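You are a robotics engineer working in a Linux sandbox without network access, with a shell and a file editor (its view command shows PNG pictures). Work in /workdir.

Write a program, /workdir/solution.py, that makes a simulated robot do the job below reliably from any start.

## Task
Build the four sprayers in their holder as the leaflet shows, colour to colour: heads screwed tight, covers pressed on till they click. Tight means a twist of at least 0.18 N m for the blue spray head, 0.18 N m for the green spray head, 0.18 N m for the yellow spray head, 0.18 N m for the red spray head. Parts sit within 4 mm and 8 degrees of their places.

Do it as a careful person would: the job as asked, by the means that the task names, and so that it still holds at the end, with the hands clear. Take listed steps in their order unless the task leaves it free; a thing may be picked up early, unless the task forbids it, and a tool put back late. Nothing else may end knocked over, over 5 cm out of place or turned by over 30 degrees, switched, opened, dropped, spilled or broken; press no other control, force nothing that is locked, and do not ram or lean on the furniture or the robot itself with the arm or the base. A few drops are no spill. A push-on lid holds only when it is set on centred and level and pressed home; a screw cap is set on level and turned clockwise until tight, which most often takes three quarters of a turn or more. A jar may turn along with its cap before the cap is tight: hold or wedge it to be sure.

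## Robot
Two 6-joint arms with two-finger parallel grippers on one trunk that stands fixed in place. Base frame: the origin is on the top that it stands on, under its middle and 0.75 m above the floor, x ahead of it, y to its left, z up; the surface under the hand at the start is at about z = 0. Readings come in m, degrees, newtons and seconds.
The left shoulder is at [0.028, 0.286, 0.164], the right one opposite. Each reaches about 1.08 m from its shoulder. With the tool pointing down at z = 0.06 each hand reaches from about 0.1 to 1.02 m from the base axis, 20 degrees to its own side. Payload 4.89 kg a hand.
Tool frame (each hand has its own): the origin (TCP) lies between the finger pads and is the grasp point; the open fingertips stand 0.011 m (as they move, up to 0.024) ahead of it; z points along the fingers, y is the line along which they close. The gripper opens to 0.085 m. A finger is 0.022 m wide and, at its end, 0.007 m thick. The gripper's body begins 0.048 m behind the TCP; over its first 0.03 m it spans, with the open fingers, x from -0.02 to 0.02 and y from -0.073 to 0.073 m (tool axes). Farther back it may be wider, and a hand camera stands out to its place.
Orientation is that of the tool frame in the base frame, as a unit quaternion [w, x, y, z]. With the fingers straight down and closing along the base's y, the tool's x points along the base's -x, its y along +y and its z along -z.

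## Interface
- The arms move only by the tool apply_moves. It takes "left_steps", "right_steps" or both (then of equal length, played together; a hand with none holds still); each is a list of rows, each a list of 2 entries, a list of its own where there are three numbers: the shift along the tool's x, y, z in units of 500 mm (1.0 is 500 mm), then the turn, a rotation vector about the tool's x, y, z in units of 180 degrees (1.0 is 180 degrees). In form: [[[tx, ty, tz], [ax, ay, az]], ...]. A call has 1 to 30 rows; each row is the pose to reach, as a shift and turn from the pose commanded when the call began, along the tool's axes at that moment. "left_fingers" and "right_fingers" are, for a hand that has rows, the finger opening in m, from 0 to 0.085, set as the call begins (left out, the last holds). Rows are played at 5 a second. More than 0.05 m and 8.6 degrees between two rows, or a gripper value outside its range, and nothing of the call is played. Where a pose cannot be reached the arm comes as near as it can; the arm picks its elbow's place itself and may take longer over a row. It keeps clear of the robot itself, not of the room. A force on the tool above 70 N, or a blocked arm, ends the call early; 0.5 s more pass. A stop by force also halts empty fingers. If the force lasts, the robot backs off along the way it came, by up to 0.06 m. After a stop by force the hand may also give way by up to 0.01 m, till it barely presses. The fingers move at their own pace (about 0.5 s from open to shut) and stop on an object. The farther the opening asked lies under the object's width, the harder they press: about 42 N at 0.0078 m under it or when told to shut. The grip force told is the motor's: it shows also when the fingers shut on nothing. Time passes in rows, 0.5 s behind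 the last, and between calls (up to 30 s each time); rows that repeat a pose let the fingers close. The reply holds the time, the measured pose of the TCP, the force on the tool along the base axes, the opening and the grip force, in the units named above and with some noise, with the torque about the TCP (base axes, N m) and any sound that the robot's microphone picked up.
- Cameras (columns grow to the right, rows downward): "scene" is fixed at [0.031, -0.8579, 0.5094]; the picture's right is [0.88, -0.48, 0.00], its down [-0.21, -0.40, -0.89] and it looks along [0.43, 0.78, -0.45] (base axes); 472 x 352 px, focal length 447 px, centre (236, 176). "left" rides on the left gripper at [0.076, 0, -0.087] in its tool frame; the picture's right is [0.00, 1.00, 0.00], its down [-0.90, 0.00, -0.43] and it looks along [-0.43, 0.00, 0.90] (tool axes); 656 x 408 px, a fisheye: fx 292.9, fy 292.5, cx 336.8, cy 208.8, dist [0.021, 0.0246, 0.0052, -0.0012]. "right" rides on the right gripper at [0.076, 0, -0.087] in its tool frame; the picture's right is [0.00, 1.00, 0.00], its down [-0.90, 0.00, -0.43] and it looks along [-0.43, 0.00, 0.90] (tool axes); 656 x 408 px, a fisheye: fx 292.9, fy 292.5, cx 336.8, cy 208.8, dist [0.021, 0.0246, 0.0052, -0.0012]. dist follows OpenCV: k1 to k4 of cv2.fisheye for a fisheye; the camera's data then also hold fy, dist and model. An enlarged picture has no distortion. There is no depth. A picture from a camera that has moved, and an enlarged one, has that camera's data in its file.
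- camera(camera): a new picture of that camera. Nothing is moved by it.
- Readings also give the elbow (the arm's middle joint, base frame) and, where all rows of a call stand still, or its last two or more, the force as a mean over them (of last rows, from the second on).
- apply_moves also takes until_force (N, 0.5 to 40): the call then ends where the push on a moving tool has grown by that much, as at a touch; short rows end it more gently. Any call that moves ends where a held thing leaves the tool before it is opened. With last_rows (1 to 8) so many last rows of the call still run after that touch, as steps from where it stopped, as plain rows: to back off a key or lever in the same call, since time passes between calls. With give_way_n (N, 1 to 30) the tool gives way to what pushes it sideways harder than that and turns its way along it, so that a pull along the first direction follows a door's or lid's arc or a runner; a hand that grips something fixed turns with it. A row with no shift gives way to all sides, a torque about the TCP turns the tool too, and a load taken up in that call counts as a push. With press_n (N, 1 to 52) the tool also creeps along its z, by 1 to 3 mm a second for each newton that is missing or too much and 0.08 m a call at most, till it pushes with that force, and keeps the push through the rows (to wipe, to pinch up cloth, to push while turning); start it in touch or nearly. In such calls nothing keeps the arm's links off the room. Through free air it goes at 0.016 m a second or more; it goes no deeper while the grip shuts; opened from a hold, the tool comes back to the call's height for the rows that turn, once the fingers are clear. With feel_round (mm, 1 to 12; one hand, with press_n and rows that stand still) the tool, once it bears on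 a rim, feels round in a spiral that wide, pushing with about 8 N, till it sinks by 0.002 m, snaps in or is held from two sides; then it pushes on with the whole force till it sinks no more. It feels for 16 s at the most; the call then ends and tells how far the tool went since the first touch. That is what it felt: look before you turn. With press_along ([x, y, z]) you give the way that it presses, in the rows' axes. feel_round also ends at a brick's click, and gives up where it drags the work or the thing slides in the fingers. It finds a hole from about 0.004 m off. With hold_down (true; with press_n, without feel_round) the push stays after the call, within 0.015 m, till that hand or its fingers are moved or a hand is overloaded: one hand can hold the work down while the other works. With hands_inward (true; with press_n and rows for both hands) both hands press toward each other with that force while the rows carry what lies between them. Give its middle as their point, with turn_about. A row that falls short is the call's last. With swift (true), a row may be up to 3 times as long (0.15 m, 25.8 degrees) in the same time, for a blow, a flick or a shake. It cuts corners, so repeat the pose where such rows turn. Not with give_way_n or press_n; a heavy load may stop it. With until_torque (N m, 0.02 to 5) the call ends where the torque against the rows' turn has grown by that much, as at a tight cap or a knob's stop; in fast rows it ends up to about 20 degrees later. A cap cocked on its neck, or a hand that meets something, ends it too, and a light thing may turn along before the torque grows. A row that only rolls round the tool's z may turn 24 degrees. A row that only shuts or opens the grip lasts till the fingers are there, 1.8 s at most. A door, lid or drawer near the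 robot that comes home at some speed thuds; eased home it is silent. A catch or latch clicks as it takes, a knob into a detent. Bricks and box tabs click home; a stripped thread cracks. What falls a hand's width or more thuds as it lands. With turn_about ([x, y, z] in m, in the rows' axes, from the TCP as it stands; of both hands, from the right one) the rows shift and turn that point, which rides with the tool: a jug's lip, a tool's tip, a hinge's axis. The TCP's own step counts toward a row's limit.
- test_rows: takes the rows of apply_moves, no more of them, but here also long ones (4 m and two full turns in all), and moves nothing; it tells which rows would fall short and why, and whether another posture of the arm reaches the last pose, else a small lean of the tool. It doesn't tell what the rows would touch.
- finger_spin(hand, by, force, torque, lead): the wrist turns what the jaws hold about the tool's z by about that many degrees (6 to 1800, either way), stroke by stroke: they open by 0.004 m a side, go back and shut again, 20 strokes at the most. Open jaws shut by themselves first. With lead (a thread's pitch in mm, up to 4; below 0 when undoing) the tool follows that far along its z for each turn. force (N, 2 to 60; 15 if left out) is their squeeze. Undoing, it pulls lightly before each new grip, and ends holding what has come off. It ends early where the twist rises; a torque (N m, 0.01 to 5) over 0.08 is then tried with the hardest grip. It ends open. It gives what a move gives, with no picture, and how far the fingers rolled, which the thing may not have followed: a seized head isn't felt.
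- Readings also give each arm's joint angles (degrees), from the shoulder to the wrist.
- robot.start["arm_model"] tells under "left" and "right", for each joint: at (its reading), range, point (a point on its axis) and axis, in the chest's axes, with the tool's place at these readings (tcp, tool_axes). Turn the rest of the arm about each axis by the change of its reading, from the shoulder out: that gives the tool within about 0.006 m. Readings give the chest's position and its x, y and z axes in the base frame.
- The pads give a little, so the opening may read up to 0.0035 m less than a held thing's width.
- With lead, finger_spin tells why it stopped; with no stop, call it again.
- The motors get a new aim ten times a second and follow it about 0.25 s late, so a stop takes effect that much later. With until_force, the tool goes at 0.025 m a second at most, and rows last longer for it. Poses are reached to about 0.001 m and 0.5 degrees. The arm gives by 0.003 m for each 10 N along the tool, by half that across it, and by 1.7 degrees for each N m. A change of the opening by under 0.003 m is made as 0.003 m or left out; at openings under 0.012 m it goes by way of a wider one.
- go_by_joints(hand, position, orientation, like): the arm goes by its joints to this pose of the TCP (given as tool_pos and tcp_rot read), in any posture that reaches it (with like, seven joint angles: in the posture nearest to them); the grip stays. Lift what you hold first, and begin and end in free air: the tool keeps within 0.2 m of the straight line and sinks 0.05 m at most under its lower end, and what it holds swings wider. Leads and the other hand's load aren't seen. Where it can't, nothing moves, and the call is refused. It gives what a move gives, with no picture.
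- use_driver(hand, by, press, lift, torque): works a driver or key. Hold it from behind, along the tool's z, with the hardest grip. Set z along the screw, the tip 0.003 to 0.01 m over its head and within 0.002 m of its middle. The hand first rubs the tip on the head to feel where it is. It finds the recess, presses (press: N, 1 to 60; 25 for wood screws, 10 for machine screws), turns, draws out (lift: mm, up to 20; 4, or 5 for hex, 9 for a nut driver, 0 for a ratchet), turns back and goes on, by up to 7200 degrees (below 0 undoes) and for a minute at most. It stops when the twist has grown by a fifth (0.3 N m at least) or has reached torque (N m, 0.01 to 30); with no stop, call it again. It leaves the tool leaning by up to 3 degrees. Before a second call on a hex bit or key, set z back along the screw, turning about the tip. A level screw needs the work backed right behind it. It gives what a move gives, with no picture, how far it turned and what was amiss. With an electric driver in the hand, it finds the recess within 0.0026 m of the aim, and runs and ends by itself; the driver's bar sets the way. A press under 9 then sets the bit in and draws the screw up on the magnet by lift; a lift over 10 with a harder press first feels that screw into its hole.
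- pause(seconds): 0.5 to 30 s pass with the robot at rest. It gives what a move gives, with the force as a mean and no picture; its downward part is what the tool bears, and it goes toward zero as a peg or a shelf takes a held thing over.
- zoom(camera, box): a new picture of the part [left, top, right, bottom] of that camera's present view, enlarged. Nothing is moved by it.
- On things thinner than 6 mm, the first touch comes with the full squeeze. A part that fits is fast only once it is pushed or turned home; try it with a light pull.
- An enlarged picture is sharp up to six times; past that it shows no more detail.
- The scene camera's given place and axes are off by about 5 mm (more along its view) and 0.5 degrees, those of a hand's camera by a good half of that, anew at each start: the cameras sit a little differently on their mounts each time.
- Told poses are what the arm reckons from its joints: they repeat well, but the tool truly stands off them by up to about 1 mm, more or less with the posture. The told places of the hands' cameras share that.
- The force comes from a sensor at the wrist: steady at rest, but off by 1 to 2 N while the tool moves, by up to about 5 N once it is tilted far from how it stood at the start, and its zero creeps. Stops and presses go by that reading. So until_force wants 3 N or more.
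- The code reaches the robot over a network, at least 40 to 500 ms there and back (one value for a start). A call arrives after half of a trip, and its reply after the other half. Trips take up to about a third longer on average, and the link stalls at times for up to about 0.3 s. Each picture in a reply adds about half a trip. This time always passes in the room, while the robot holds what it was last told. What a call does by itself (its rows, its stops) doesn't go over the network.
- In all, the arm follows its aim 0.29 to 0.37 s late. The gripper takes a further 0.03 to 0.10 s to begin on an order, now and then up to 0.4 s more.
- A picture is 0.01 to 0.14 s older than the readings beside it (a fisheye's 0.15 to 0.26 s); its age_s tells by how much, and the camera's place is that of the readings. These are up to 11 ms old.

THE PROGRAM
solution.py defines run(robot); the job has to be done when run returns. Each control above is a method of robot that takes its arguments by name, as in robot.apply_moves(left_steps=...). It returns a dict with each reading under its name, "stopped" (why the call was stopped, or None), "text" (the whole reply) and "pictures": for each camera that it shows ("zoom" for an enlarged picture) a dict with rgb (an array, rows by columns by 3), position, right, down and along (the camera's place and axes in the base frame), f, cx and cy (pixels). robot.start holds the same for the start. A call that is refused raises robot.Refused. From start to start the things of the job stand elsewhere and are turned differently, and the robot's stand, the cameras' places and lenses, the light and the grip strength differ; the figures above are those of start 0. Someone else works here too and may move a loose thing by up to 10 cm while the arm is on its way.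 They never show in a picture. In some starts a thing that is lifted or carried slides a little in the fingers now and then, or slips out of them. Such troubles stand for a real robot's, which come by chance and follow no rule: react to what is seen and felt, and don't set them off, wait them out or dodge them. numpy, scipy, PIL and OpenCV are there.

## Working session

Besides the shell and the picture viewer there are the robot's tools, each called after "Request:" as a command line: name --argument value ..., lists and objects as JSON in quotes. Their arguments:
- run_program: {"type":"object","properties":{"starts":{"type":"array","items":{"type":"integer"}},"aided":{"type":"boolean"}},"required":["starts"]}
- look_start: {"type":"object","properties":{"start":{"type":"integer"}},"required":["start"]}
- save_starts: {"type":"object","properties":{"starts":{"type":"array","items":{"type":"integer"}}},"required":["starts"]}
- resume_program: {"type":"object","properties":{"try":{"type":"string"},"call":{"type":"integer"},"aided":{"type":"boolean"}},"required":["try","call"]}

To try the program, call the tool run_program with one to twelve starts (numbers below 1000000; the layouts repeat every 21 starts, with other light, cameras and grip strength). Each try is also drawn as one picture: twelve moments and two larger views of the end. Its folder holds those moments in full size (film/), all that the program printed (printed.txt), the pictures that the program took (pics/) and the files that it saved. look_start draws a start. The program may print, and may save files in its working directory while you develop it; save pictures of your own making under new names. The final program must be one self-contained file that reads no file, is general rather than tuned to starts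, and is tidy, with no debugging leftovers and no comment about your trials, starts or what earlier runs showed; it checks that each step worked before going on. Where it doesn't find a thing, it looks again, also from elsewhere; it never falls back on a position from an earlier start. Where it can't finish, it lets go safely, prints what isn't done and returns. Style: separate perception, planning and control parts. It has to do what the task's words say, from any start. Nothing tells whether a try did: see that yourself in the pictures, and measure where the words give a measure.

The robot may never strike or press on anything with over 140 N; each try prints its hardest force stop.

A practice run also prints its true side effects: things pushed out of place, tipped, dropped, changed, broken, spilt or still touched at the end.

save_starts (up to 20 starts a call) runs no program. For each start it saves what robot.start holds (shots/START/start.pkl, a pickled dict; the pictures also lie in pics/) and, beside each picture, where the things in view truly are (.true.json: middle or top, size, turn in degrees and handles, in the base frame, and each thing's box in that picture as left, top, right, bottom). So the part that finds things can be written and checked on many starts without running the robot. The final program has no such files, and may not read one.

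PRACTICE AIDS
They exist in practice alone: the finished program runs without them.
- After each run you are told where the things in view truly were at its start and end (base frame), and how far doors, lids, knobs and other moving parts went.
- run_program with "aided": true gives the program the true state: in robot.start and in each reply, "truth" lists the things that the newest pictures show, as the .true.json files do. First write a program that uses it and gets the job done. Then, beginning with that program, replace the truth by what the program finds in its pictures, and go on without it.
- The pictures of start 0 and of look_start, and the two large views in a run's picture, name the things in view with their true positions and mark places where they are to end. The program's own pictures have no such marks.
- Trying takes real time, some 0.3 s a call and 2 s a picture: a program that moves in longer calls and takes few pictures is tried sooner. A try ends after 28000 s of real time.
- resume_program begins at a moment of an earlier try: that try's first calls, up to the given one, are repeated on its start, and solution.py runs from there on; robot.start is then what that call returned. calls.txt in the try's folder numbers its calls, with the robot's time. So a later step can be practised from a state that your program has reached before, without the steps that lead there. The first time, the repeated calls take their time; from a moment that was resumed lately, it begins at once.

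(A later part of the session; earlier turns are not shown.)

Request:
run_program --starts '[82,166,87,89,90,91,92,93,96,97,99,100]' --aided true

```text
start 82: the program ran to its end; ended at 2266 s after 811 calls; force stops 0; side effects: none; picture: runs/052_start82/film.png
truly, at the start (base frame, m): blue label bottle middle [0.415, 0.03, 0.073], turned 116.0 degrees; blue neck ring middle [0.414, -0.087, 0.006], turned 120.0 degrees; dip tube middle [0.267, -0.18, 0.083], turned -90.0 degrees; green label bottle middle [0.433, 0.262, 0.073], turned -98.0 degrees; green neck ring middle [0.179, 0.16, 0.006], turned -57.0 degrees; dip tube middle [0.336, -0.18, 0.083], turned -90.0 degrees; yellow label bottle middle [0.548, -0.201, 0.073], turned 8.0 degrees; yellow neck ring middle [0.268, 0.098, 0.006], turned 17.0 degrees; dip tube middle [0.403, -0.18, 0.083], turned -90.0 degrees; red label bottle middle [0.418, 0.18, 0.073], turned -31.0 degrees; red neck ring middle [0.319, -0.304, 0.006], turned 111.0 degrees; dip tube middle [0.472, -0.181, 0.083], turned -90.0 degrees; blue spray head middle [0.337, 0.517, 0.031], turned -120.0 degrees; blue pump cover middle [0.168, 0.564, 0.008], turned 151.0 degrees; green spray head middle [0.232, 0.339, 0.029], turned -85.0 degrees; green pump cover middle [0.22, -0.028, 0.008], turned 59.0 degrees
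truly, at the end (base frame, m): blue label bottle middle [0.345, 0.295, 0.079], turned 88.0 degrees; blue neck ring middle [0.346, 0.295, 0.128], turned 180.0 degrees; dip tube middle [0.346, 0.185, 0.091], turned -63.0 degrees; green label bottle middle [0.345, 0.185, 0.079], turned -92.0 degrees; green neck ring middle [0.345, 0.186, 0.128], turned -117.0 degrees; yellow label bottle middle [0.345, 0.075, 0.079], turned 88.0 degrees; yellow neck ring middle [0.345, 0.075, 0.128], turned 61.0 degrees; red label bottle middle [0.346, -0.035, 0.079], turned -90.0 degrees; red neck ring middle [0.346, -0.036, 0.128], turned -164.0 degrees; dip tube middle [0.345, -0.035, 0.091], turned -25.0 degrees; blue spray head middle [0.345, 0.284, 0.163], turned -90.0 degrees; blue pump cover middle [0.444, 0.182, 0.014], turned -93.0 degrees; green spray head middle [0.345, 0.174, 0.163], turned -89.0 degrees; green pump cover middle [0.345, 0.181, 0.189], turned 91.0 degrees; yellow spray head middle [0.345, 0.064, 0.163], turned -88.0 degrees; yellow pump cover middle [0.345, 0.071, 0.189], turned -89.0 degrees
Setback: the blue bottle was dropped.
Setback: the red neck ring was dropped.
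Setback: the green neck ring was dropped.
Setback: the blue neck ring was dropped.
Setback: the dip tube has slipped.
Setback: the dip tube was dropped.
Setback: the dip tube was dropped.
Setback: the red spray head was dropped.
Setback: the yellow spray head was dropped.
Setback: the blue spray head was dropped.
Setback: the blue pump cover was dropped.
Setback: the blue pump cover does not lie as it was seen.
Leaving the blue sprayer: no hand can get at its pump cover.
Not fitted: blue pump cover.
calls 811 cpu 281

start 166: the program ran to its end; ended at 2209 s after 820 calls; force stops 0; side effects: none; picture: runs/052_start166/film.png
truly, at the start (base frame, m): blue label bottle middle [0.415, 0.03, 0.073], turned 116.0 degrees; blue neck ring middle [0.414, -0.087, 0.006], turned 120.0 degrees; dip tube middle [0.267, -0.18, 0.083], turned -90.0 degrees; green label bottle middle [0.433, 0.262, 0.073], turned -98.0 degrees; green neck ring middle [0.179, 0.16, 0.006], turned -57.0 degrees; dip tube middle [0.336, -0.18, 0.083], turned -90.0 degrees; yellow label bottle middle [0.548, -0.201, 0.073], turned 8.0 degrees; yellow neck ring middle [0.268, 0.098, 0.006], turned 17.0 degrees; dip tube middle [0.403, -0.18, 0.083], turned -90.0 degrees; red label bottle middle [0.418, 0.18, 0.073], turned -31.0 degrees; red neck ring middle [0.319, -0.304, 0.006], turned 111.0 degrees; dip tube middle [0.472, -0.181, 0.083], turned -90.0 degrees; blue spray head middle [0.337, 0.517, 0.031], turned -120.0 degrees; blue pump cover middle [0.168, 0.564, 0.008], turned 151.0 degrees; green spray head middle [0.232, 0.339, 0.029], turned -85.0 degrees; green pump cover middle [0.22, -0.028, 0.008], turned 59.0 degrees
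truly, at the end (base frame, m): blue label bottle middle [0.345, 0.295, 0.079], turned 88.0 degrees; blue neck ring middle [0.346, 0.294, 0.128], turned -163.0 degrees; green label bottle middle [0.345, 0.185, 0.079], turned -92.0 degrees; green neck ring middle [0.346, 0.186, 0.128], turned -111.0 degrees; dip tube middle [0.345, 0.295, 0.091], turned -18.0 degrees; yellow label bottle middle [0.345, 0.075, 0.079], turned 88.0 degrees; yellow neck ring middle [0.345, 0.074, 0.128], turned -42.0 degrees; red label bottle middle [0.345, -0.035, 0.079], turned -92.0 degrees; red neck ring middle [0.345, -0.035, 0.128], turned 125.0 degrees; dip tube middle [0.345, 0.074, 0.091], turned -60.0 degrees; blue spray head middle [0.345, 0.284, 0.163], turned -89.0 degrees; blue pump cover middle [0.345, 0.291, 0.189], turned 91.0 degrees; green spray head middle [0.346, 0.174, 0.163], turned -87.0 degrees; green pump cover middle [0.345, 0.181, 0.189], turned 93.0 degrees; yellow spray head middle [0.345, 0.064, 0.163], turned -88.0 degrees; yellow pump cover middle [0.345, 0.071, 0.189], turned -88.0 degrees
Setback: the green bottle was dropped.
Setback: the red neck ring was dropped.
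Setback: the green neck ring was dropped.
Setback: the dip tube was dropped.
Setback: the blue spray head was dropped.
Setback: the yellow pump cover was dropped.
Setback: the green pump cover was dropped.
Setback: the green pump cover does not lie as it was seen.
All four sprayers are built.
calls 820 cpu 178

start 87: the program did not end by itself; ended at 66 s after 38 calls; force stops 0; side effects: none; picture: runs/052_start87/film.png
truly, at the start (base frame, m): blue label bottle middle [0.381, -0.113, 0.073], turned -48.0 degrees; blue neck ring middle [0.416, -0.21, 0.006], turned -113.0 degrees; dip tube middle [0.217, -0.33, 0.083], turned -90.0 degrees; green label bottle middle [0.37, 0.434, 0.073], turned -71.0 degrees; green neck ring middle [0.51, -0.395, 0.006], turned 166.0 degrees; dip tube middle [0.286, -0.33, 0.083], turned -90.0 degrees; yellow label bottle middle [0.335, -0.273, 0.073], turned -11.0 degrees; yellow neck ring middle [0.224, -0.049, 0.006], turned 18.0 degrees; dip tube middle [0.353, -0.33, 0.083], turned -90.0 degrees; red label bottle middle [0.4, 0.084, 0.073], turned -81.0 degrees; red neck ring middle [0.43, -0.39, 0.006], turned 68.0 degrees; dip tube middle [0.422, -0.331, 0.083], turned -90.0 degrees; blue spray head middle [0.247, 0.287, 0.037], turned -73.0 degrees; blue pump cover middle [0.402, 0.184, 0.008], turned 131.0 degrees; green spray head middle [0.112, 0.283, 0.029], turned -178.0 degrees; green pump cover middle [-0.001, 0.1, 0.008], turned -151.0 degrees
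truly, at the end (base frame, m): blue label bottle middle [0.381, -0.113, 0.073], turned -48.0 degrees; blue neck ring middle [0.416, -0.21, 0.006], turned -113.0 degrees; dip tube middle [0.217, -0.33, 0.083], turned -90.0 degrees; green label bottle middle [0.37, 0.434, 0.073], turned -71.0 degrees; green neck ring middle [0.51, -0.395, 0.006], turned 166.0 degrees; dip tube middle [0.286, -0.33, 0.083], turned -90.0 degrees; yellow label bottle middle [0.335, -0.273, 0.073], turned -11.0 degrees; yellow neck ring middle [0.224, -0.049, 0.006], turned 18.0 degrees; dip tube middle [0.353, -0.33, 0.083], turned -90.0 degrees; red label bottle middle [0.4, 0.084, 0.073], turned -81.0 degrees; red neck ring middle [0.43, -0.39, 0.006], turned 68.0 degrees; dip tube middle [0.422, -0.331, 0.083], turned -90.0 degrees; blue spray head middle [0.247, 0.287, 0.037], turned -73.0 degrees; blue pump cover middle [0.402, 0.184, 0.008], turned 131.0 degrees; green spray head middle [0.112, 0.283, 0.029], turned -178.0 degrees; green pump cover middle [-0.001, 0.1, 0.008], turned -151.0 degrees

start 89: the program ran to its end; ended at 1574 s after 692 calls; force stops 0; side effects: none; picture: runs/052_start89/film.png
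truly, at the start (base frame, m): blue label bottle middle [0.418, -0.119, 0.073], turned -21.0 degrees; blue neck ring middle [0.211, -0.49, 0.006], turned -93.0 degrees; dip tube middle [0.267, -0.38, 0.083], turned -90.0 degrees; green label bottle middle [0.451, 0.152, 0.073], turned -67.0 degrees; green neck ring middle [0.257, -0.268, 0.006], turned -153.0 degrees; dip tube middle [0.336, -0.38, 0.083], turned -90.0 degrees; yellow label bottle middle [0.438, -0.254, 0.073], turned -163.0 degrees; yellow neck ring middle [0.255, -0.18, 0.006], turned -37.0 degrees; dip tube middle [0.403, -0.38, 0.083], turned -90.0 degrees; red label bottle middle [0.425, -0.001, 0.073], turned 69.0 degrees; red neck ring middle [0.162, -0.28, 0.006], turned 7.0 degrees; dip tube middle [0.472, -0.38, 0.083], turned -90.0 degrees; blue spray head middle [0.565, 0.218, 0.029], turned 35.0 degrees; blue pump cover middle [0.146, -0.105, 0.008], turned -175.0 degrees; green spray head middle [0.156, 0.034, 0.029], turned -37.0 degrees; green pump cover middle [0.039, 0.107, 0.008], turned -68.0 degrees
truly, at the end (base frame, m): blue label bottle middle [0.345, 0.095, 0.079], turned -91.0 degrees; blue neck ring middle [0.344, 0.094, 0.128], turned -51.0 degrees; dip tube middle [0.344, 0.096, 0.091], turned -34.0 degrees; green label bottle middle [0.345, -0.016, 0.079], turned -90.0 degrees; green neck ring middle [0.346, -0.015, 0.128], turned -112.0 degrees; dip tube middle [0.345, -0.125, 0.091], turned -45.0 degrees; yellow label bottle middle [0.345, -0.125, 0.079], turned -92.0 degrees; yellow neck ring middle [0.347, -0.124, 0.128], turned -97.0 degrees; dip tube middle [0.346, -0.234, 0.091], turned -77.0 degrees; red label bottle middle [0.345, -0.235, 0.079], turned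 -91.0 degrees; red neck ring middle [0.345, -0.234, 0.128], turned 7.0 degrees; dip tube middle [0.345, -0.015, 0.091], turned -38.0 degrees; blue spray head middle [0.346, 0.084, 0.163], turned -86.0 degrees; blue pump cover middle [0.345, 0.091, 0.189], turned -86.0 degrees; green spray head middle [0.337, 0.036, 0.067], turned 39.0 degrees; green pump cover middle [0.039, 0.107, 0.008], turned -68.0 degrees
Setback: the red bottle was dropped.
Setback: the yellow neck ring was dropped.
Setback: the dip tube was dropped.
Setback: the yellow spray head was dropped.
Setback: the green spray head was dropped.
Setback: the blue spray head was dropped.
Leaving the green sprayer: no hand can get at its spray head.
Setback: the yellow pump cover was dropped.
Not fitted: green spray head, green pump cover.
calls 692 cpu 124

start 90: the program ran to its end; ended at 1525 s after 580 calls; force stops 0; side effects: none; picture: runs/052_start90/film.png
truly, at the start (base frame, m): blue label bottle middle [0.443, -0.11, 0.073], turned -90.0 degrees; blue neck ring middle [0.229, -0.126, 0.006], turned 164.0 degrees; dip tube middle [0.267, -0.38, 0.083], turned -90.0 degrees; green label bottle middle [0.553, 0.198, 0.073], turned -87.0 degrees; green neck ring middle [0.531, -0.337, 0.006], turned 144.0 degrees; dip tube middle [0.336, -0.38, 0.083], turned -90.0 degrees; yellow label bottle middle [0.467, -0.224, 0.073], turned -117.0 degrees; yellow neck ring middle [0.169, -0.22, 0.006], turned -75.0 degrees; dip tube middle [0.403, -0.38, 0.083], turned -90.0 degrees; red label bottle middle [0.455, 0.018, 0.073], turned -108.0 degrees; red neck ring middle [0.194, -0.376, 0.006], turned -71.0 degrees; dip tube middle [0.472, -0.381, 0.083], turned -90.0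 degrees; blue spray head middle [0.051, 0.097, 0.029], turned 138.0 degrees; blue pump cover middle [0.434, 0.339, 0.008], turned 143.0 degrees; green spray head middle [0.384, 0.232, 0.037], turned 109.0 degrees; green pump cover middle [0.329, 0.354, 0.008], turned 16.0 degrees
truly, at the end (base frame, m): blue label bottle middle [0.345, 0.095, 0.079], turned -90.0 degrees; blue neck ring middle [0.16, -0.134, 0.006], turned -172.0 degrees; dip tube middle [0.305, -0.323, 0.023], turned -138.0 degrees; green label bottle middle [0.345, -0.015, 0.079], turned -92.0 degrees; green neck ring middle [0.345, -0.014, 0.128], turned -165.0 degrees; dip tube middle [0.434, -0.313, 0.008], turned -65.0 degrees; yellow label bottle middle [0.345, -0.125, 0.079], turned -92.0 degrees; yellow neck ring middle [0.346, -0.124, 0.128], turned -57.0 degrees; dip tube middle [0.344, -0.015, 0.091], turned 62.0 degrees; red label bottle middle [0.224, -0.138, 0.023], turned -99.0 degrees; red neck ring middle [0.194, -0.376, 0.006], turned -71.0 degrees; dip tube middle [0.345, -0.125, 0.091], turned -53.0 degrees; blue spray head middle [0.051, 0.097, 0.029], turned 138.0 degrees; blue pump cover middle [0.434, 0.339, 0.008], turned 143.0 degrees; green spray head middle [0.345, -0.026, 0.163], turned -88.0 degrees; green pump cover middle [0.345, -0.019, 0.189], turned -88.0 degrees
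Setback: the red bottle was dropped.
Setback: the yellow bottle was dropped.
Setback: the blue bottle was dropped.
Leaving the red sprayer: its bottle is nowhere to be seen.
Setback: the green neck ring does not lie as it was seen.
Leaving the blue sprayer: no hand can get at its neck ring.
Setback: the dip tube was dropped.
Setback: the dip tube was dropped.
Setback: the dip tube was dropped.
Setback: the yellow spray head was dropped.
Setback: the green pump cover was dropped.
Not fitted: red bottle, blue neck ring, red neck ring, blue dip tube, red dip tube, blue spray head, red spray head, blue pump cover, red pump cover.
calls 580 cpu 528

start 91: the program ran to its end; ended at 1632 s after 693 calls; force stops 0; side effects: none; picture: runs/052_start91/film.png
truly, at the start (base frame, m): blue label bottle middle [0.359, 0.114, 0.073], turned -91.0 degrees; dip tube middle [0.217, -0.33, 0.083], turned -90.0 degrees; green label bottle middle [0.413, 0.236, 0.073], turned 92.0 degrees; green neck ring middle [0.153, -0.141, 0.006], turned 96.0 degrees; dip tube middle [0.286, -0.33, 0.083], turned -90.0 degrees; yellow label bottle middle [0.136, -0.033, 0.073], turned -35.0 degrees; yellow neck ring middle [0.229, -0.168, 0.006], turned 52.0 degrees; dip tube middle [0.353, -0.33, 0.083], turned -90.0 degrees; red label bottle middle [0.39, -0.036, 0.073], turned 91.0 degrees; red neck ring middle [0.365, -0.213, 0.006], turned 118.0 degrees; dip tube middle [0.422, -0.33, 0.083], turned -90.0 degrees; blue spray head middle [0.327, 0.304, 0.037], turned 85.0 degrees; blue pump cover middle [0.341, 0.214, 0.008], turned 161.0 degrees; green spray head middle [0.212, 0.258, 0.036], turned 98.0 degrees; green pump cover middle [0.097, 0.126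, 0.008], turned -157.0 degrees; yellow spray head middle [0.553, 0.238, 0.029], turned -27.0 degrees
truly, at the end (base frame, m): blue label bottle middle [0.296, 0.146, 0.079], turned -90.0 degrees; blue neck ring middle [0.295, 0.145, 0.128], turned 57.0 degrees; green label bottle middle [0.295, 0.035, 0.079], turned 89.0 degrees; green neck ring middle [0.295, 0.035, 0.128], turned 118.0 degrees; yellow label bottle middle [0.295, -0.075, 0.079], turned -92.0 degrees; yellow neck ring middle [0.296, -0.077, 0.128], turned 123.0 degrees; red label bottle middle [0.295, -0.185, 0.079], turned 88.0 degrees; red neck ring middle [0.296, -0.186, 0.128], turned -165.0 degrees; blue spray head middle [0.296, 0.135, 0.163], turned -87.0 degrees; blue pump cover middle [0.296, 0.142, 0.189], turned 93.0 degrees; green spray head middle [0.296, 0.024, 0.163], turned -88.0 degrees; green pump cover middle [0.295, 0.031, 0.189], turned 92.0 degrees; yellow spray head middle [0.294, -0.086, 0.163], turned -93.0 degrees; yellow pump cover middle [0.134, 0.438, 0.008], turned -112.0 degrees; red spray head middle [0.295, -0.196, 0.163], turned -90.0 degrees; red pump cover middle [0.295, -0.189, 0.189], turned 89.0 degrees
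Setback: the blue neck ring was dropped.
Setback: the dip tube was dropped.
Setback: the green spray head was dropped.
Setback: the fingers did not close on the yellow pump cover as they should.
Setback: the left arm finds no free way.
Setback: the red pump cover was dropped.
Leaving the yellow sprayer: no hand can get at its pump cover.
Not fitted: yellow pump cover.
calls 693 cpu 154

start 92: the program ran to its end; ended at 1903 s after 766 calls; force stops 0; side effects: none; picture: runs/052_start92/film.png
truly, at the start (base frame, m): blue label bottle middle [0.422, -0.094, 0.073], turned -40.0 degrees; blue neck ring middle [0.248, -0.396, 0.006], turned 122.0 degrees; dip tube middle [0.267, -0.33, 0.083], turned -90.0 degrees; green label bottle middle [0.401, 0.384, 0.073], turned 131.0 degrees; green neck ring middle [0.062, -0.225, 0.006], turned -25.0 degrees; dip tube middle [0.336, -0.33, 0.083], turned -90.0 degrees; yellow label bottle middle [0.433, -0.191, 0.073], turned 171.0 degrees; yellow neck ring middle [0.152, -0.119, 0.006], turned -87.0 degrees; dip tube middle [0.403, -0.33, 0.083], turned -90.0 degrees; red label bottle middle [0.454, 0.091, 0.073], turned -157.0 degrees; red neck ring middle [0.18, -0.181, 0.006], turned -93.0 degrees; dip tube middle [0.472, -0.331, 0.083], turned -90.0 degrees; blue spray head middle [0.564, 0.289, 0.029], turned -109.0 degrees; blue pump cover middle [0.232, 0.136, 0.008], turned -117.0 degrees; green spray head middle [0.183, 0.334, 0.015], turned 74.0 degrees; green pump cover middle [0.249, -0.056, 0.008], turned 171.0 degrees
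truly, at the end (base frame, m): blue label bottle middle [0.345, 0.145, 0.079], turned -92.0 degrees; blue neck ring middle [0.346, 0.144, 0.128], turned 139.0 degrees; dip tube middle [0.345, 0.145, 0.091], turned 174.0 degrees; green label bottle middle [0.345, 0.035, 0.079], turned 88.0 degrees; green neck ring middle [0.344, 0.035, 0.128], turned 16.0 degrees; dip tube middle [0.345, -0.185, 0.091], turned -174.0 degrees; yellow label bottle middle [0.345, -0.075, 0.079], turned -92.0 degrees; yellow neck ring middle [0.345, -0.076, 0.128], turned -74.0 degrees; dip tube middle [0.344, 0.034, 0.091], turned -36.0 degrees; red label bottle middle [0.345, -0.185, 0.079], turned 88.0 degrees; red neck ring middle [0.346, -0.184, 0.128], turned -81.0 degrees; dip tube middle [0.345, -0.075, 0.091], turned -52.0 degrees; blue spray head middle [0.345, 0.134, 0.163], turned -87.0 degrees; blue pump cover middle [0.345, 0.141, 0.189], turned -87.0 degrees; green spray head middle [0.345, 0.024, 0.163], turned -89.0 degrees; green pump cover middle [0.345, 0.031, 0.189], turned -89.0 degrees
Setback: the green neck ring was dropped.
Setback: the blue neck ring was dropped.
Setback: the dip tube was dropped.
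Setback: the dip tube was dropped.
Setback: the dip tube was dropped.
Setback: the dip tube has slipped.
Setback: the way to the green spray head is no longer free.
Setback: the red pump cover was dropped.
Setback: the blue pump cover was dropped.
All four sprayers are built.
calls 766 cpu 204

start 93: the program ran to its end; ended at 1804 s after 794 calls; force stops 0; side effects: none; picture: runs/052_start93/film.png
truly, at the start (base frame, m): blue label bottle middle [0.267, -0.061, 0.073], turned 42.0 degrees; blue neck ring middle [0.258, -0.156, 0.006], turned 124.0 degrees; green label bottle middle [0.422, 0.07, 0.073], turned -21.0 degrees; green neck ring middle [0.467, -0.206, 0.006], turned -163.0 degrees; dip tube middle [0.336, -0.38, 0.083], turned -90.0 degrees; yellow label bottle middle [0.431, -0.538, 0.073], turned -96.0 degrees; yellow neck ring middle [0.221, -0.256, 0.006], turned -150.0 degrees; dip tube middle [0.403, -0.38, 0.083], turned -90.0 degrees; red label bottle middle [0.431, -0.05, 0.073], turned -103.0 degrees; red neck ring middle [0.47, -0.445, 0.006], turned 94.0 degrees; dip tube middle [0.472, -0.381, 0.083], turned -90.0 degrees; blue spray head middle [0.394, 0.178, 0.029], turned 86.0 degrees; blue pump cover middle [0.095, 0.177, 0.008], turned 130.0 degrees; green spray head middle [0.295, 0.234, 0.037], turned -56.0 degrees; green pump cover middle [0.38, 0.336, 0.008], turned 110.0 degrees; yellow spray head middle [0.531, 0.269, 0.029], turned 13.0 degrees
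truly, at the end (base frame, m): blue label bottle middle [0.345, 0.095, 0.079], turned 88.0 degrees; blue neck ring middle [0.345, 0.095, 0.128], turned 161.0 degrees; green label bottle middle [0.345, -0.015, 0.079], turned -92.0 degrees; green neck ring middle [0.346, -0.015, 0.128], turned -146.0 degrees; yellow label bottle middle [0.345, -0.125, 0.079], turned -92.0 degrees; yellow neck ring middle [0.345, -0.125, 0.128], turned -132.0 degrees; dip tube middle [0.345, -0.125, 0.091], turned -50.0 degrees; red label bottle middle [0.345, -0.235, 0.079], turned -92.0 degrees; red neck ring middle [0.344, -0.235, 0.128], turned 179.0 degrees; dip tube middle [0.346, -0.236, 0.091], turned 88.0 degrees; blue spray head middle [0.345, 0.084, 0.163], turned -89.0 degrees; blue pump cover middle [0.345, 0.091, 0.189], turned 90.0 degrees; green spray head middle [0.344, -0.026, 0.163], turned -93.0 degrees; green pump cover middle [0.345, -0.019, 0.189], turned 87.0 degrees; yellow spray head middle [0.345, -0.136, 0.163], turned -89.0 degrees; yellow pump cover middle [0.345, -0.129, 0.189], turned -89.0 degrees
Setback: the green bottle was dropped.
Setback: the red neck ring was dropped.
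Setback: the way to the red neck ring is no longer free.
Setback: the dip tube was dropped.
Setback: the red spray head was dropped.
Setback: the yellow spray head was dropped.
Setback: the green spray head was dropped.
Setback: the red pump cover was dropped.
All four sprayers are built.
calls 794 cpu 139

start 96: the program ran to its end; ended at 1722 s after 706 calls; force stops 0; side effects: none; picture: runs/052_start96/film.png
truly, at the start (base frame, m): blue label bottle middle [0.204, -0.139, 0.073], turned -100.0 degrees; blue neck ring middle [0.408, -0.224, 0.006], turned 84.0 degrees; dip tube middle [0.217, -0.33, 0.083], turned -90.0 degrees; green label bottle middle [0.472, 0.238, 0.073], turned -178.0 degrees; green neck ring middle [0.206, -0.232, 0.006], turned 121.0 degrees; dip tube middle [0.286, -0.33, 0.083], turned -90.0 degrees; yellow label bottle middle [0.093, -0.191, 0.073], turned -6.0 degrees; yellow neck ring middle [0.216, -0.065, 0.006], turned -75.0 degrees; dip tube middle [0.353, -0.33, 0.083], turned -90.0 degrees; red label bottle middle [0.368, 0.106, 0.073], turned 173.0 degrees; red neck ring middle [0.12, 0.017, 0.006], turned -48.0 degrees; dip tube middle [0.422, -0.33, 0.083], turned -90.0 degrees; blue spray head middle [0.1, 0.271, 0.029], turned 81.0 degrees; blue pump cover middle [0.38, 0.172, 0.008], turned -2.0 degrees; green spray head middle [0.24, 0.435, 0.029], turned -76.0 degrees; green pump cover middle [0.029, 0.095, 0.008], turned 148.0 degrees
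truly, at the end (base frame, m): blue label bottle middle [0.295, 0.145, 0.079], turned -92.0 degrees; blue neck ring middle [0.295, 0.144, 0.128], turned 113.0 degrees; dip tube middle [0.294, 0.145, 0.091], turned -63.0 degrees; green label bottle middle [0.295, 0.035, 0.079], turned 89.0 degrees; green neck ring middle [0.296, 0.036, 0.128], turned 147.0 degrees; dip tube middle [0.296, 0.035, 0.091], turned -73.0 degrees; yellow label bottle middle [0.295, -0.075, 0.079], turned 89.0 degrees; yellow neck ring middle [0.295, -0.076, 0.128], turned -35.0 degrees; dip tube middle [0.295, -0.185, 0.091], turned -97.0 degrees; red label bottle middle [0.295, -0.185, 0.079], turned 88.0 degrees; red neck ring middle [0.297, -0.185, 0.128], turned -89.0 degrees; dip tube middle [0.296, -0.075, 0.091], turned -13.0 degrees; blue spray head middle [0.295, 0.134, 0.163], turned -89.0 degrees; blue pump cover middle [0.295, 0.141, 0.189], turned -89.0 degrees; green spray head middle [0.296, 0.024, 0.163], turned -87.0 degrees; green pump cover middle [0.295, 0.031, 0.189], turned 93.0 degrees
Setback: the blue bottle does not lie as it was seen.
Setback: the blue bottle does not lie as it was seen.
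Setback: the blue bottle does not lie as it was seen.
Setback: the yellow neck ring was dropped.
Setback: the dip tube was dropped.
Setback: the green spray head was dropped.
Setback: the yellow pump cover was dropped.
Setback: the green pump cover was dropped.
All four sprayers are built.
calls 706 cpu 133

start 97: the program ran to its end; ended at 2003 s after 800 calls; force stops 0; side effects: none; picture: runs/052_start97/film.png
truly, at the start (base frame, m): blue label bottle middle [0.405, 0.077, 0.073], turned 17.0 degrees; blue neck ring middle [0.224, 0.013, 0.006], turned -167.0 degrees; dip tube middle [0.217, -0.23, 0.083], turned -90.0 degrees; green label bottle middle [0.275, 0.507, 0.073], turned -178.0 degrees; green neck ring middle [0.048, -0.192, 0.006], turned -70.0 degrees; dip tube middle [0.286, -0.23, 0.083], turned -90.0 degrees; yellow label bottle middle [0.163, -0.096, 0.073], turned 175.0 degrees; yellow neck ring middle [0.101, 0.115, 0.006], turned 67.0 degrees; dip tube middle [0.353, -0.23, 0.083], turned -90.0 degrees; red label bottle middle [0.381, 0.254, 0.073], turned 1.0 degrees; red neck ring middle [0.325, -0.326, 0.006], turned -25.0 degrees; dip tube middle [0.422, -0.23, 0.083], turned -90.0 degrees; blue spray head middle [0.514, 0.366, 0.029], turned -107.0 degrees; blue pump cover middle [0.231, 0.343, 0.008], turned 17.0 degrees; green spray head middle [0.406, 0.172, 0.029], turned -153.0 degrees; green pump cover middle [0.059, 0.228, 0.008], turned -80.0 degrees
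truly, at the end (base frame, m): blue label bottle middle [0.295, 0.245, 0.079], turned 89.0 degrees; blue neck ring middle [0.293, 0.244, 0.128], turned 124.0 degrees; green label bottle middle [0.295, 0.135, 0.079], turned 88.0 degrees; green neck ring middle [0.297, 0.135, 0.128], turned -20.0 degrees; yellow label bottle middle [0.295, 0.025, 0.079], turned -92.0 degrees; yellow neck ring middle [0.297, 0.026, 0.128], turned -19.0 degrees; dip tube middle [0.294, 0.245, 0.091], turned -81.0 degrees; red label bottle middle [0.295, -0.085, 0.079], turned -92.0 degrees; red neck ring middle [0.296, -0.085, 0.128], turned -20.0 degrees; dip tube middle [0.295, 0.025, 0.091], turned -86.0 degrees; blue spray head middle [0.296, 0.234, 0.163], turned -87.0 degrees; blue pump cover middle [0.295, 0.241, 0.189], turned 92.0 degrees; green spray head middle [0.295, 0.124, 0.163], turned -89.0 degrees; green pump cover middle [0.295, 0.131, 0.189], turned -89.0 degrees; yellow spray head middle [0.295, 0.014, 0.163], turned -91.0 degrees; yellow pump cover middle [0.295, 0.021, 0.189], turned 89.0 degrees
Setback: the red bottle was dropped.
Setback: the yellow neck ring was dropped.
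Setback: the green neck ring was dropped.
Setback: the dip tube was dropped.
Setback: the dip tube has slipped.
Setback: the red spray head has slipped.
Setback: the green spray head was dropped.
Setback: the blue spray head was dropped.
Setback: the red spray head has slipped.
Setback: the yellow pump cover was dropped.
Setback: the blue pump cover was dropped.
All four sprayers are built.
calls 800 cpu 272

start 99: the program ran to its end; ended at 1958 s after 798 calls; force stops 0; side effects: none; picture: runs/052_start99/film.png
truly, at the start (base frame, m): blue label bottle middle [0.325, -0.247, 0.073], turned -140.0 degrees; blue neck ring middle [0.318, -0.169, 0.006], turned 96.0 degrees; dip tube middle [0.167, -0.33, 0.083], turned -90.0 degrees; green label bottle middle [0.354, 0.139, 0.073], turned 8.0 degrees; green neck ring middle [0.254, -0.41, 0.006], turned 146.0 degrees; dip tube middle [0.236, -0.33, 0.083], turned -90.0 degrees; yellow label bottle middle [0.346, -0.009, 0.073], turned 53.0 degrees; yellow neck ring middle [0.118, -0.031, 0.006], turned 22.0 degrees; dip tube middle [0.303, -0.33, 0.083], turned -90.0 degrees; red label bottle middle [0.352, -0.096, 0.073], turned 142.0 degrees; red neck ring middle [0.324, -0.41, 0.006], turned 98.0 degrees; dip tube middle [0.372, -0.33, 0.083], turned -90.0 degrees; blue spray head middle [0.205, 0.423, 0.029], turned 62.0 degrees; blue pump cover middle [-0.019, 0.223, 0.008], turned -119.0 degrees; green spray head middle [0.176, 0.212, 0.03], turned 165.0 degrees; green pump cover middle [0.364, 0.227, 0.008], turned 138.0 degrees
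truly, at the end (base frame, m): blue label bottle middle [0.245, 0.145, 0.079], turned -92.0 degrees; blue neck ring middle [0.246, 0.146, 0.128], turned 104.0 degrees; dip tube middle [0.244, 0.145, 0.091], turned -75.0 degrees; green label bottle middle [0.245, 0.035, 0.079], turned 91.0 degrees; green neck ring middle [0.246, 0.035, 0.128], turned 170.0 degrees; dip tube middle [0.245, -0.185, 0.091], turned -94.0 degrees; yellow label bottle middle [0.245, -0.075, 0.079], turned 88.0 degrees; yellow neck ring middle [0.246, -0.075, 0.128], turned 19.0 degrees; dip tube middle [0.245, 0.035, 0.091], turned 180.0 degrees; red label bottle middle [0.245, -0.185, 0.079], turned 89.0 degrees; red neck ring middle [0.245, -0.185, 0.128], turned 115.0 degrees; dip tube middle [0.245, -0.074, 0.091], turned -95.0 degrees; blue spray head middle [0.245, 0.134, 0.163], turned -88.0 degrees; blue pump cover middle [-0.019, 0.223, 0.008], turned -119.0 degrees; green spray head middle [0.15, 0.038, 0.015], turned 72.0 degrees; green pump cover middle [0.353, 0.223, 0.008], turned 126.0 degrees
Setback: the red bottle was dropped.
Setback: the green bottle was dropped.
Setback: the yellow neck ring was dropped.
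Setback: the dip tube was dropped.
Setback: the dip tube was dropped.
Setback: the dip tube was dropped.
Setback: the fingers did not close on the dip tube as they should.
Setback: the dip tube does not lie as it was seen.
Setback: the dip tube does not lie as it was seen.
Setback: the fingers did not close on the dip tube as they should.
Setback: the dip tube has slipped.
Setback: the dip tube has slipped.
Setback: the yellow spray head was dropped.
Setback: the green spray head was dropped.
Setback: the yellow spray head has slipped.
Setback: the yellow spray head has slipped.
While clearing the right hand: the yellow spray head has slipped.
Not fitted: green spray head, blue pump cover, green pump cover, yellow pump cover, red pump cover.
calls 798 cpu 230

start 100: the program ran to its end; ended at 2103 s after 900 calls; force stops 0; side effects: none; picture: runs/052_start100/film.png
truly, at the start (base frame, m): blue label bottle middle [0.403, -0.073, 0.073], turned -41.0 degrees; blue neck ring middle [0.148, -0.15, 0.006], turned -58.0 degrees; dip tube middle [0.217, -0.33, 0.083], turned -90.0 degrees; green label bottle middle [0.35, 0.23, 0.073], turned -65.0 degrees; green neck ring middle [0.396, -0.197, 0.006], turned 103.0 degrees; dip tube middle [0.286, -0.33, 0.083], turned -90.0 degrees; yellow label bottle middle [0.261, -0.424, 0.073], turned -103.0 degrees; yellow neck ring middle [0.207, -0.049, 0.006], turned -168.0 degrees; dip tube middle [0.353, -0.33, 0.083], turned -90.0 degrees; red label bottle middle [0.412, 0.017, 0.073], turned 150.0 degrees; red neck ring middle [0.147, -0.236, 0.006], turned -123.0 degrees; dip tube middle [0.422, -0.33, 0.083], turned -90.0 degrees; blue spray head middle [0.205, 0.047, 0.029], turned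 82.0 degrees; blue pump cover middle [0.137, -0.055, 0.008], turned -55.0 degrees; green spray head middle [0.063, 0.166, 0.029], turned -23.0 degrees; green pump cover middle [0.046, -0.078, 0.008], turned -176.0 degrees
truly, at the end (base frame, m): blue label bottle middle [0.295, 0.145, 0.079], turned -92.0 degrees; blue neck ring middle [0.294, 0.146, 0.128], turned -149.0 degrees; dip tube middle [0.296, 0.035, 0.091], turned -69.0 degrees; green label bottle middle [0.295, 0.035, 0.079], turned -92.0 degrees; green neck ring middle [0.296, 0.036, 0.128], turned -178.0 degrees; dip tube middle [0.294, 0.145, 0.091], turned 23.0 degrees; yellow label bottle middle [0.295, -0.075, 0.079], turned -92.0 degrees; yellow neck ring middle [0.295, -0.074, 0.128], turned -129.0 degrees; dip tube middle [0.295, -0.185, 0.091], turned -102.0 degrees; red label bottle middle [0.295, -0.185, 0.079], turned 88.0 degrees; red neck ring middle [0.296, -0.184, 0.128], turned -90.0 degrees; dip tube middle [0.295, -0.074, 0.091], turned -54.0 degrees; blue spray head middle [0.295, 0.134, 0.163], turned -89.0 degrees; blue pump cover middle [0.295, 0.141, 0.189], turned 91.0 degrees; green spray head middle [0.295, 0.024, 0.163], turned -89.0 degrees; green pump cover middle [0.167, -0.016, 0.008], turned -134.0 degrees
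Setback: the green bottle was dropped.
Setback: the red neck ring was dropped.
Setback: the green neck ring was dropped.
Setback: the blue neck ring was dropped.
Setback: the dip tube was dropped.
Setback: the fingers did not close on the dip tube as they should.
Setback: the blue spray head was dropped.
Setback: the red spray head was dropped.
Setback: the red spray head does not lie as it was seen.
Setback: the yellow pump cover was dropped.
Setback: the blue pump cover was dropped.
Setback: the red pump cover was dropped.
Setback: the green pump cover was dropped.
Not fitted: green pump cover.
calls 900 cpu 190
```

```bash
cd /workdir && ls && wc -l src/*.py && ls runs | tail -30
```

```text
build.py
dbg.py
dev.py
dp.py
ev.py
exp
fr.py
kin0.py
lo.py
log.txt
m.png
m_holder.py
mk.py
nw.py
pics
pl.py
runs
rv.py
rw.py
sc.py
shots
sim.py
solution.py
src
st.py
start0
sub.py
sv.py
t.py
t2.py
tmp
tools.py
   106 src/a_geometry.py
   131 src/b_shapes.py
   249 src/c_models.py
   231 src/d_vision.py
   110 src/e_fit.py
   423 src/f_world.py
   277 src/g1_planning.py
   295 src/g2_transfer.py
   166 src/h_control.py
   172 src/i_cell.py
   364 src/j_job.py
  2524 total
045_start59
045_start60
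046_start59
047_start59
048_start56
049_start56
050_start63
050_start64
050_start65
050_start66
050_start67
050_start70
050_start73
050_start74
050_start77
050_start80
050_start81
050_start82
052_start100
052_start166
052_start82
052_start87
052_start89
052_start90
052_start91
052_start92
052_start93
052_start96
052_start97
052_start99
```

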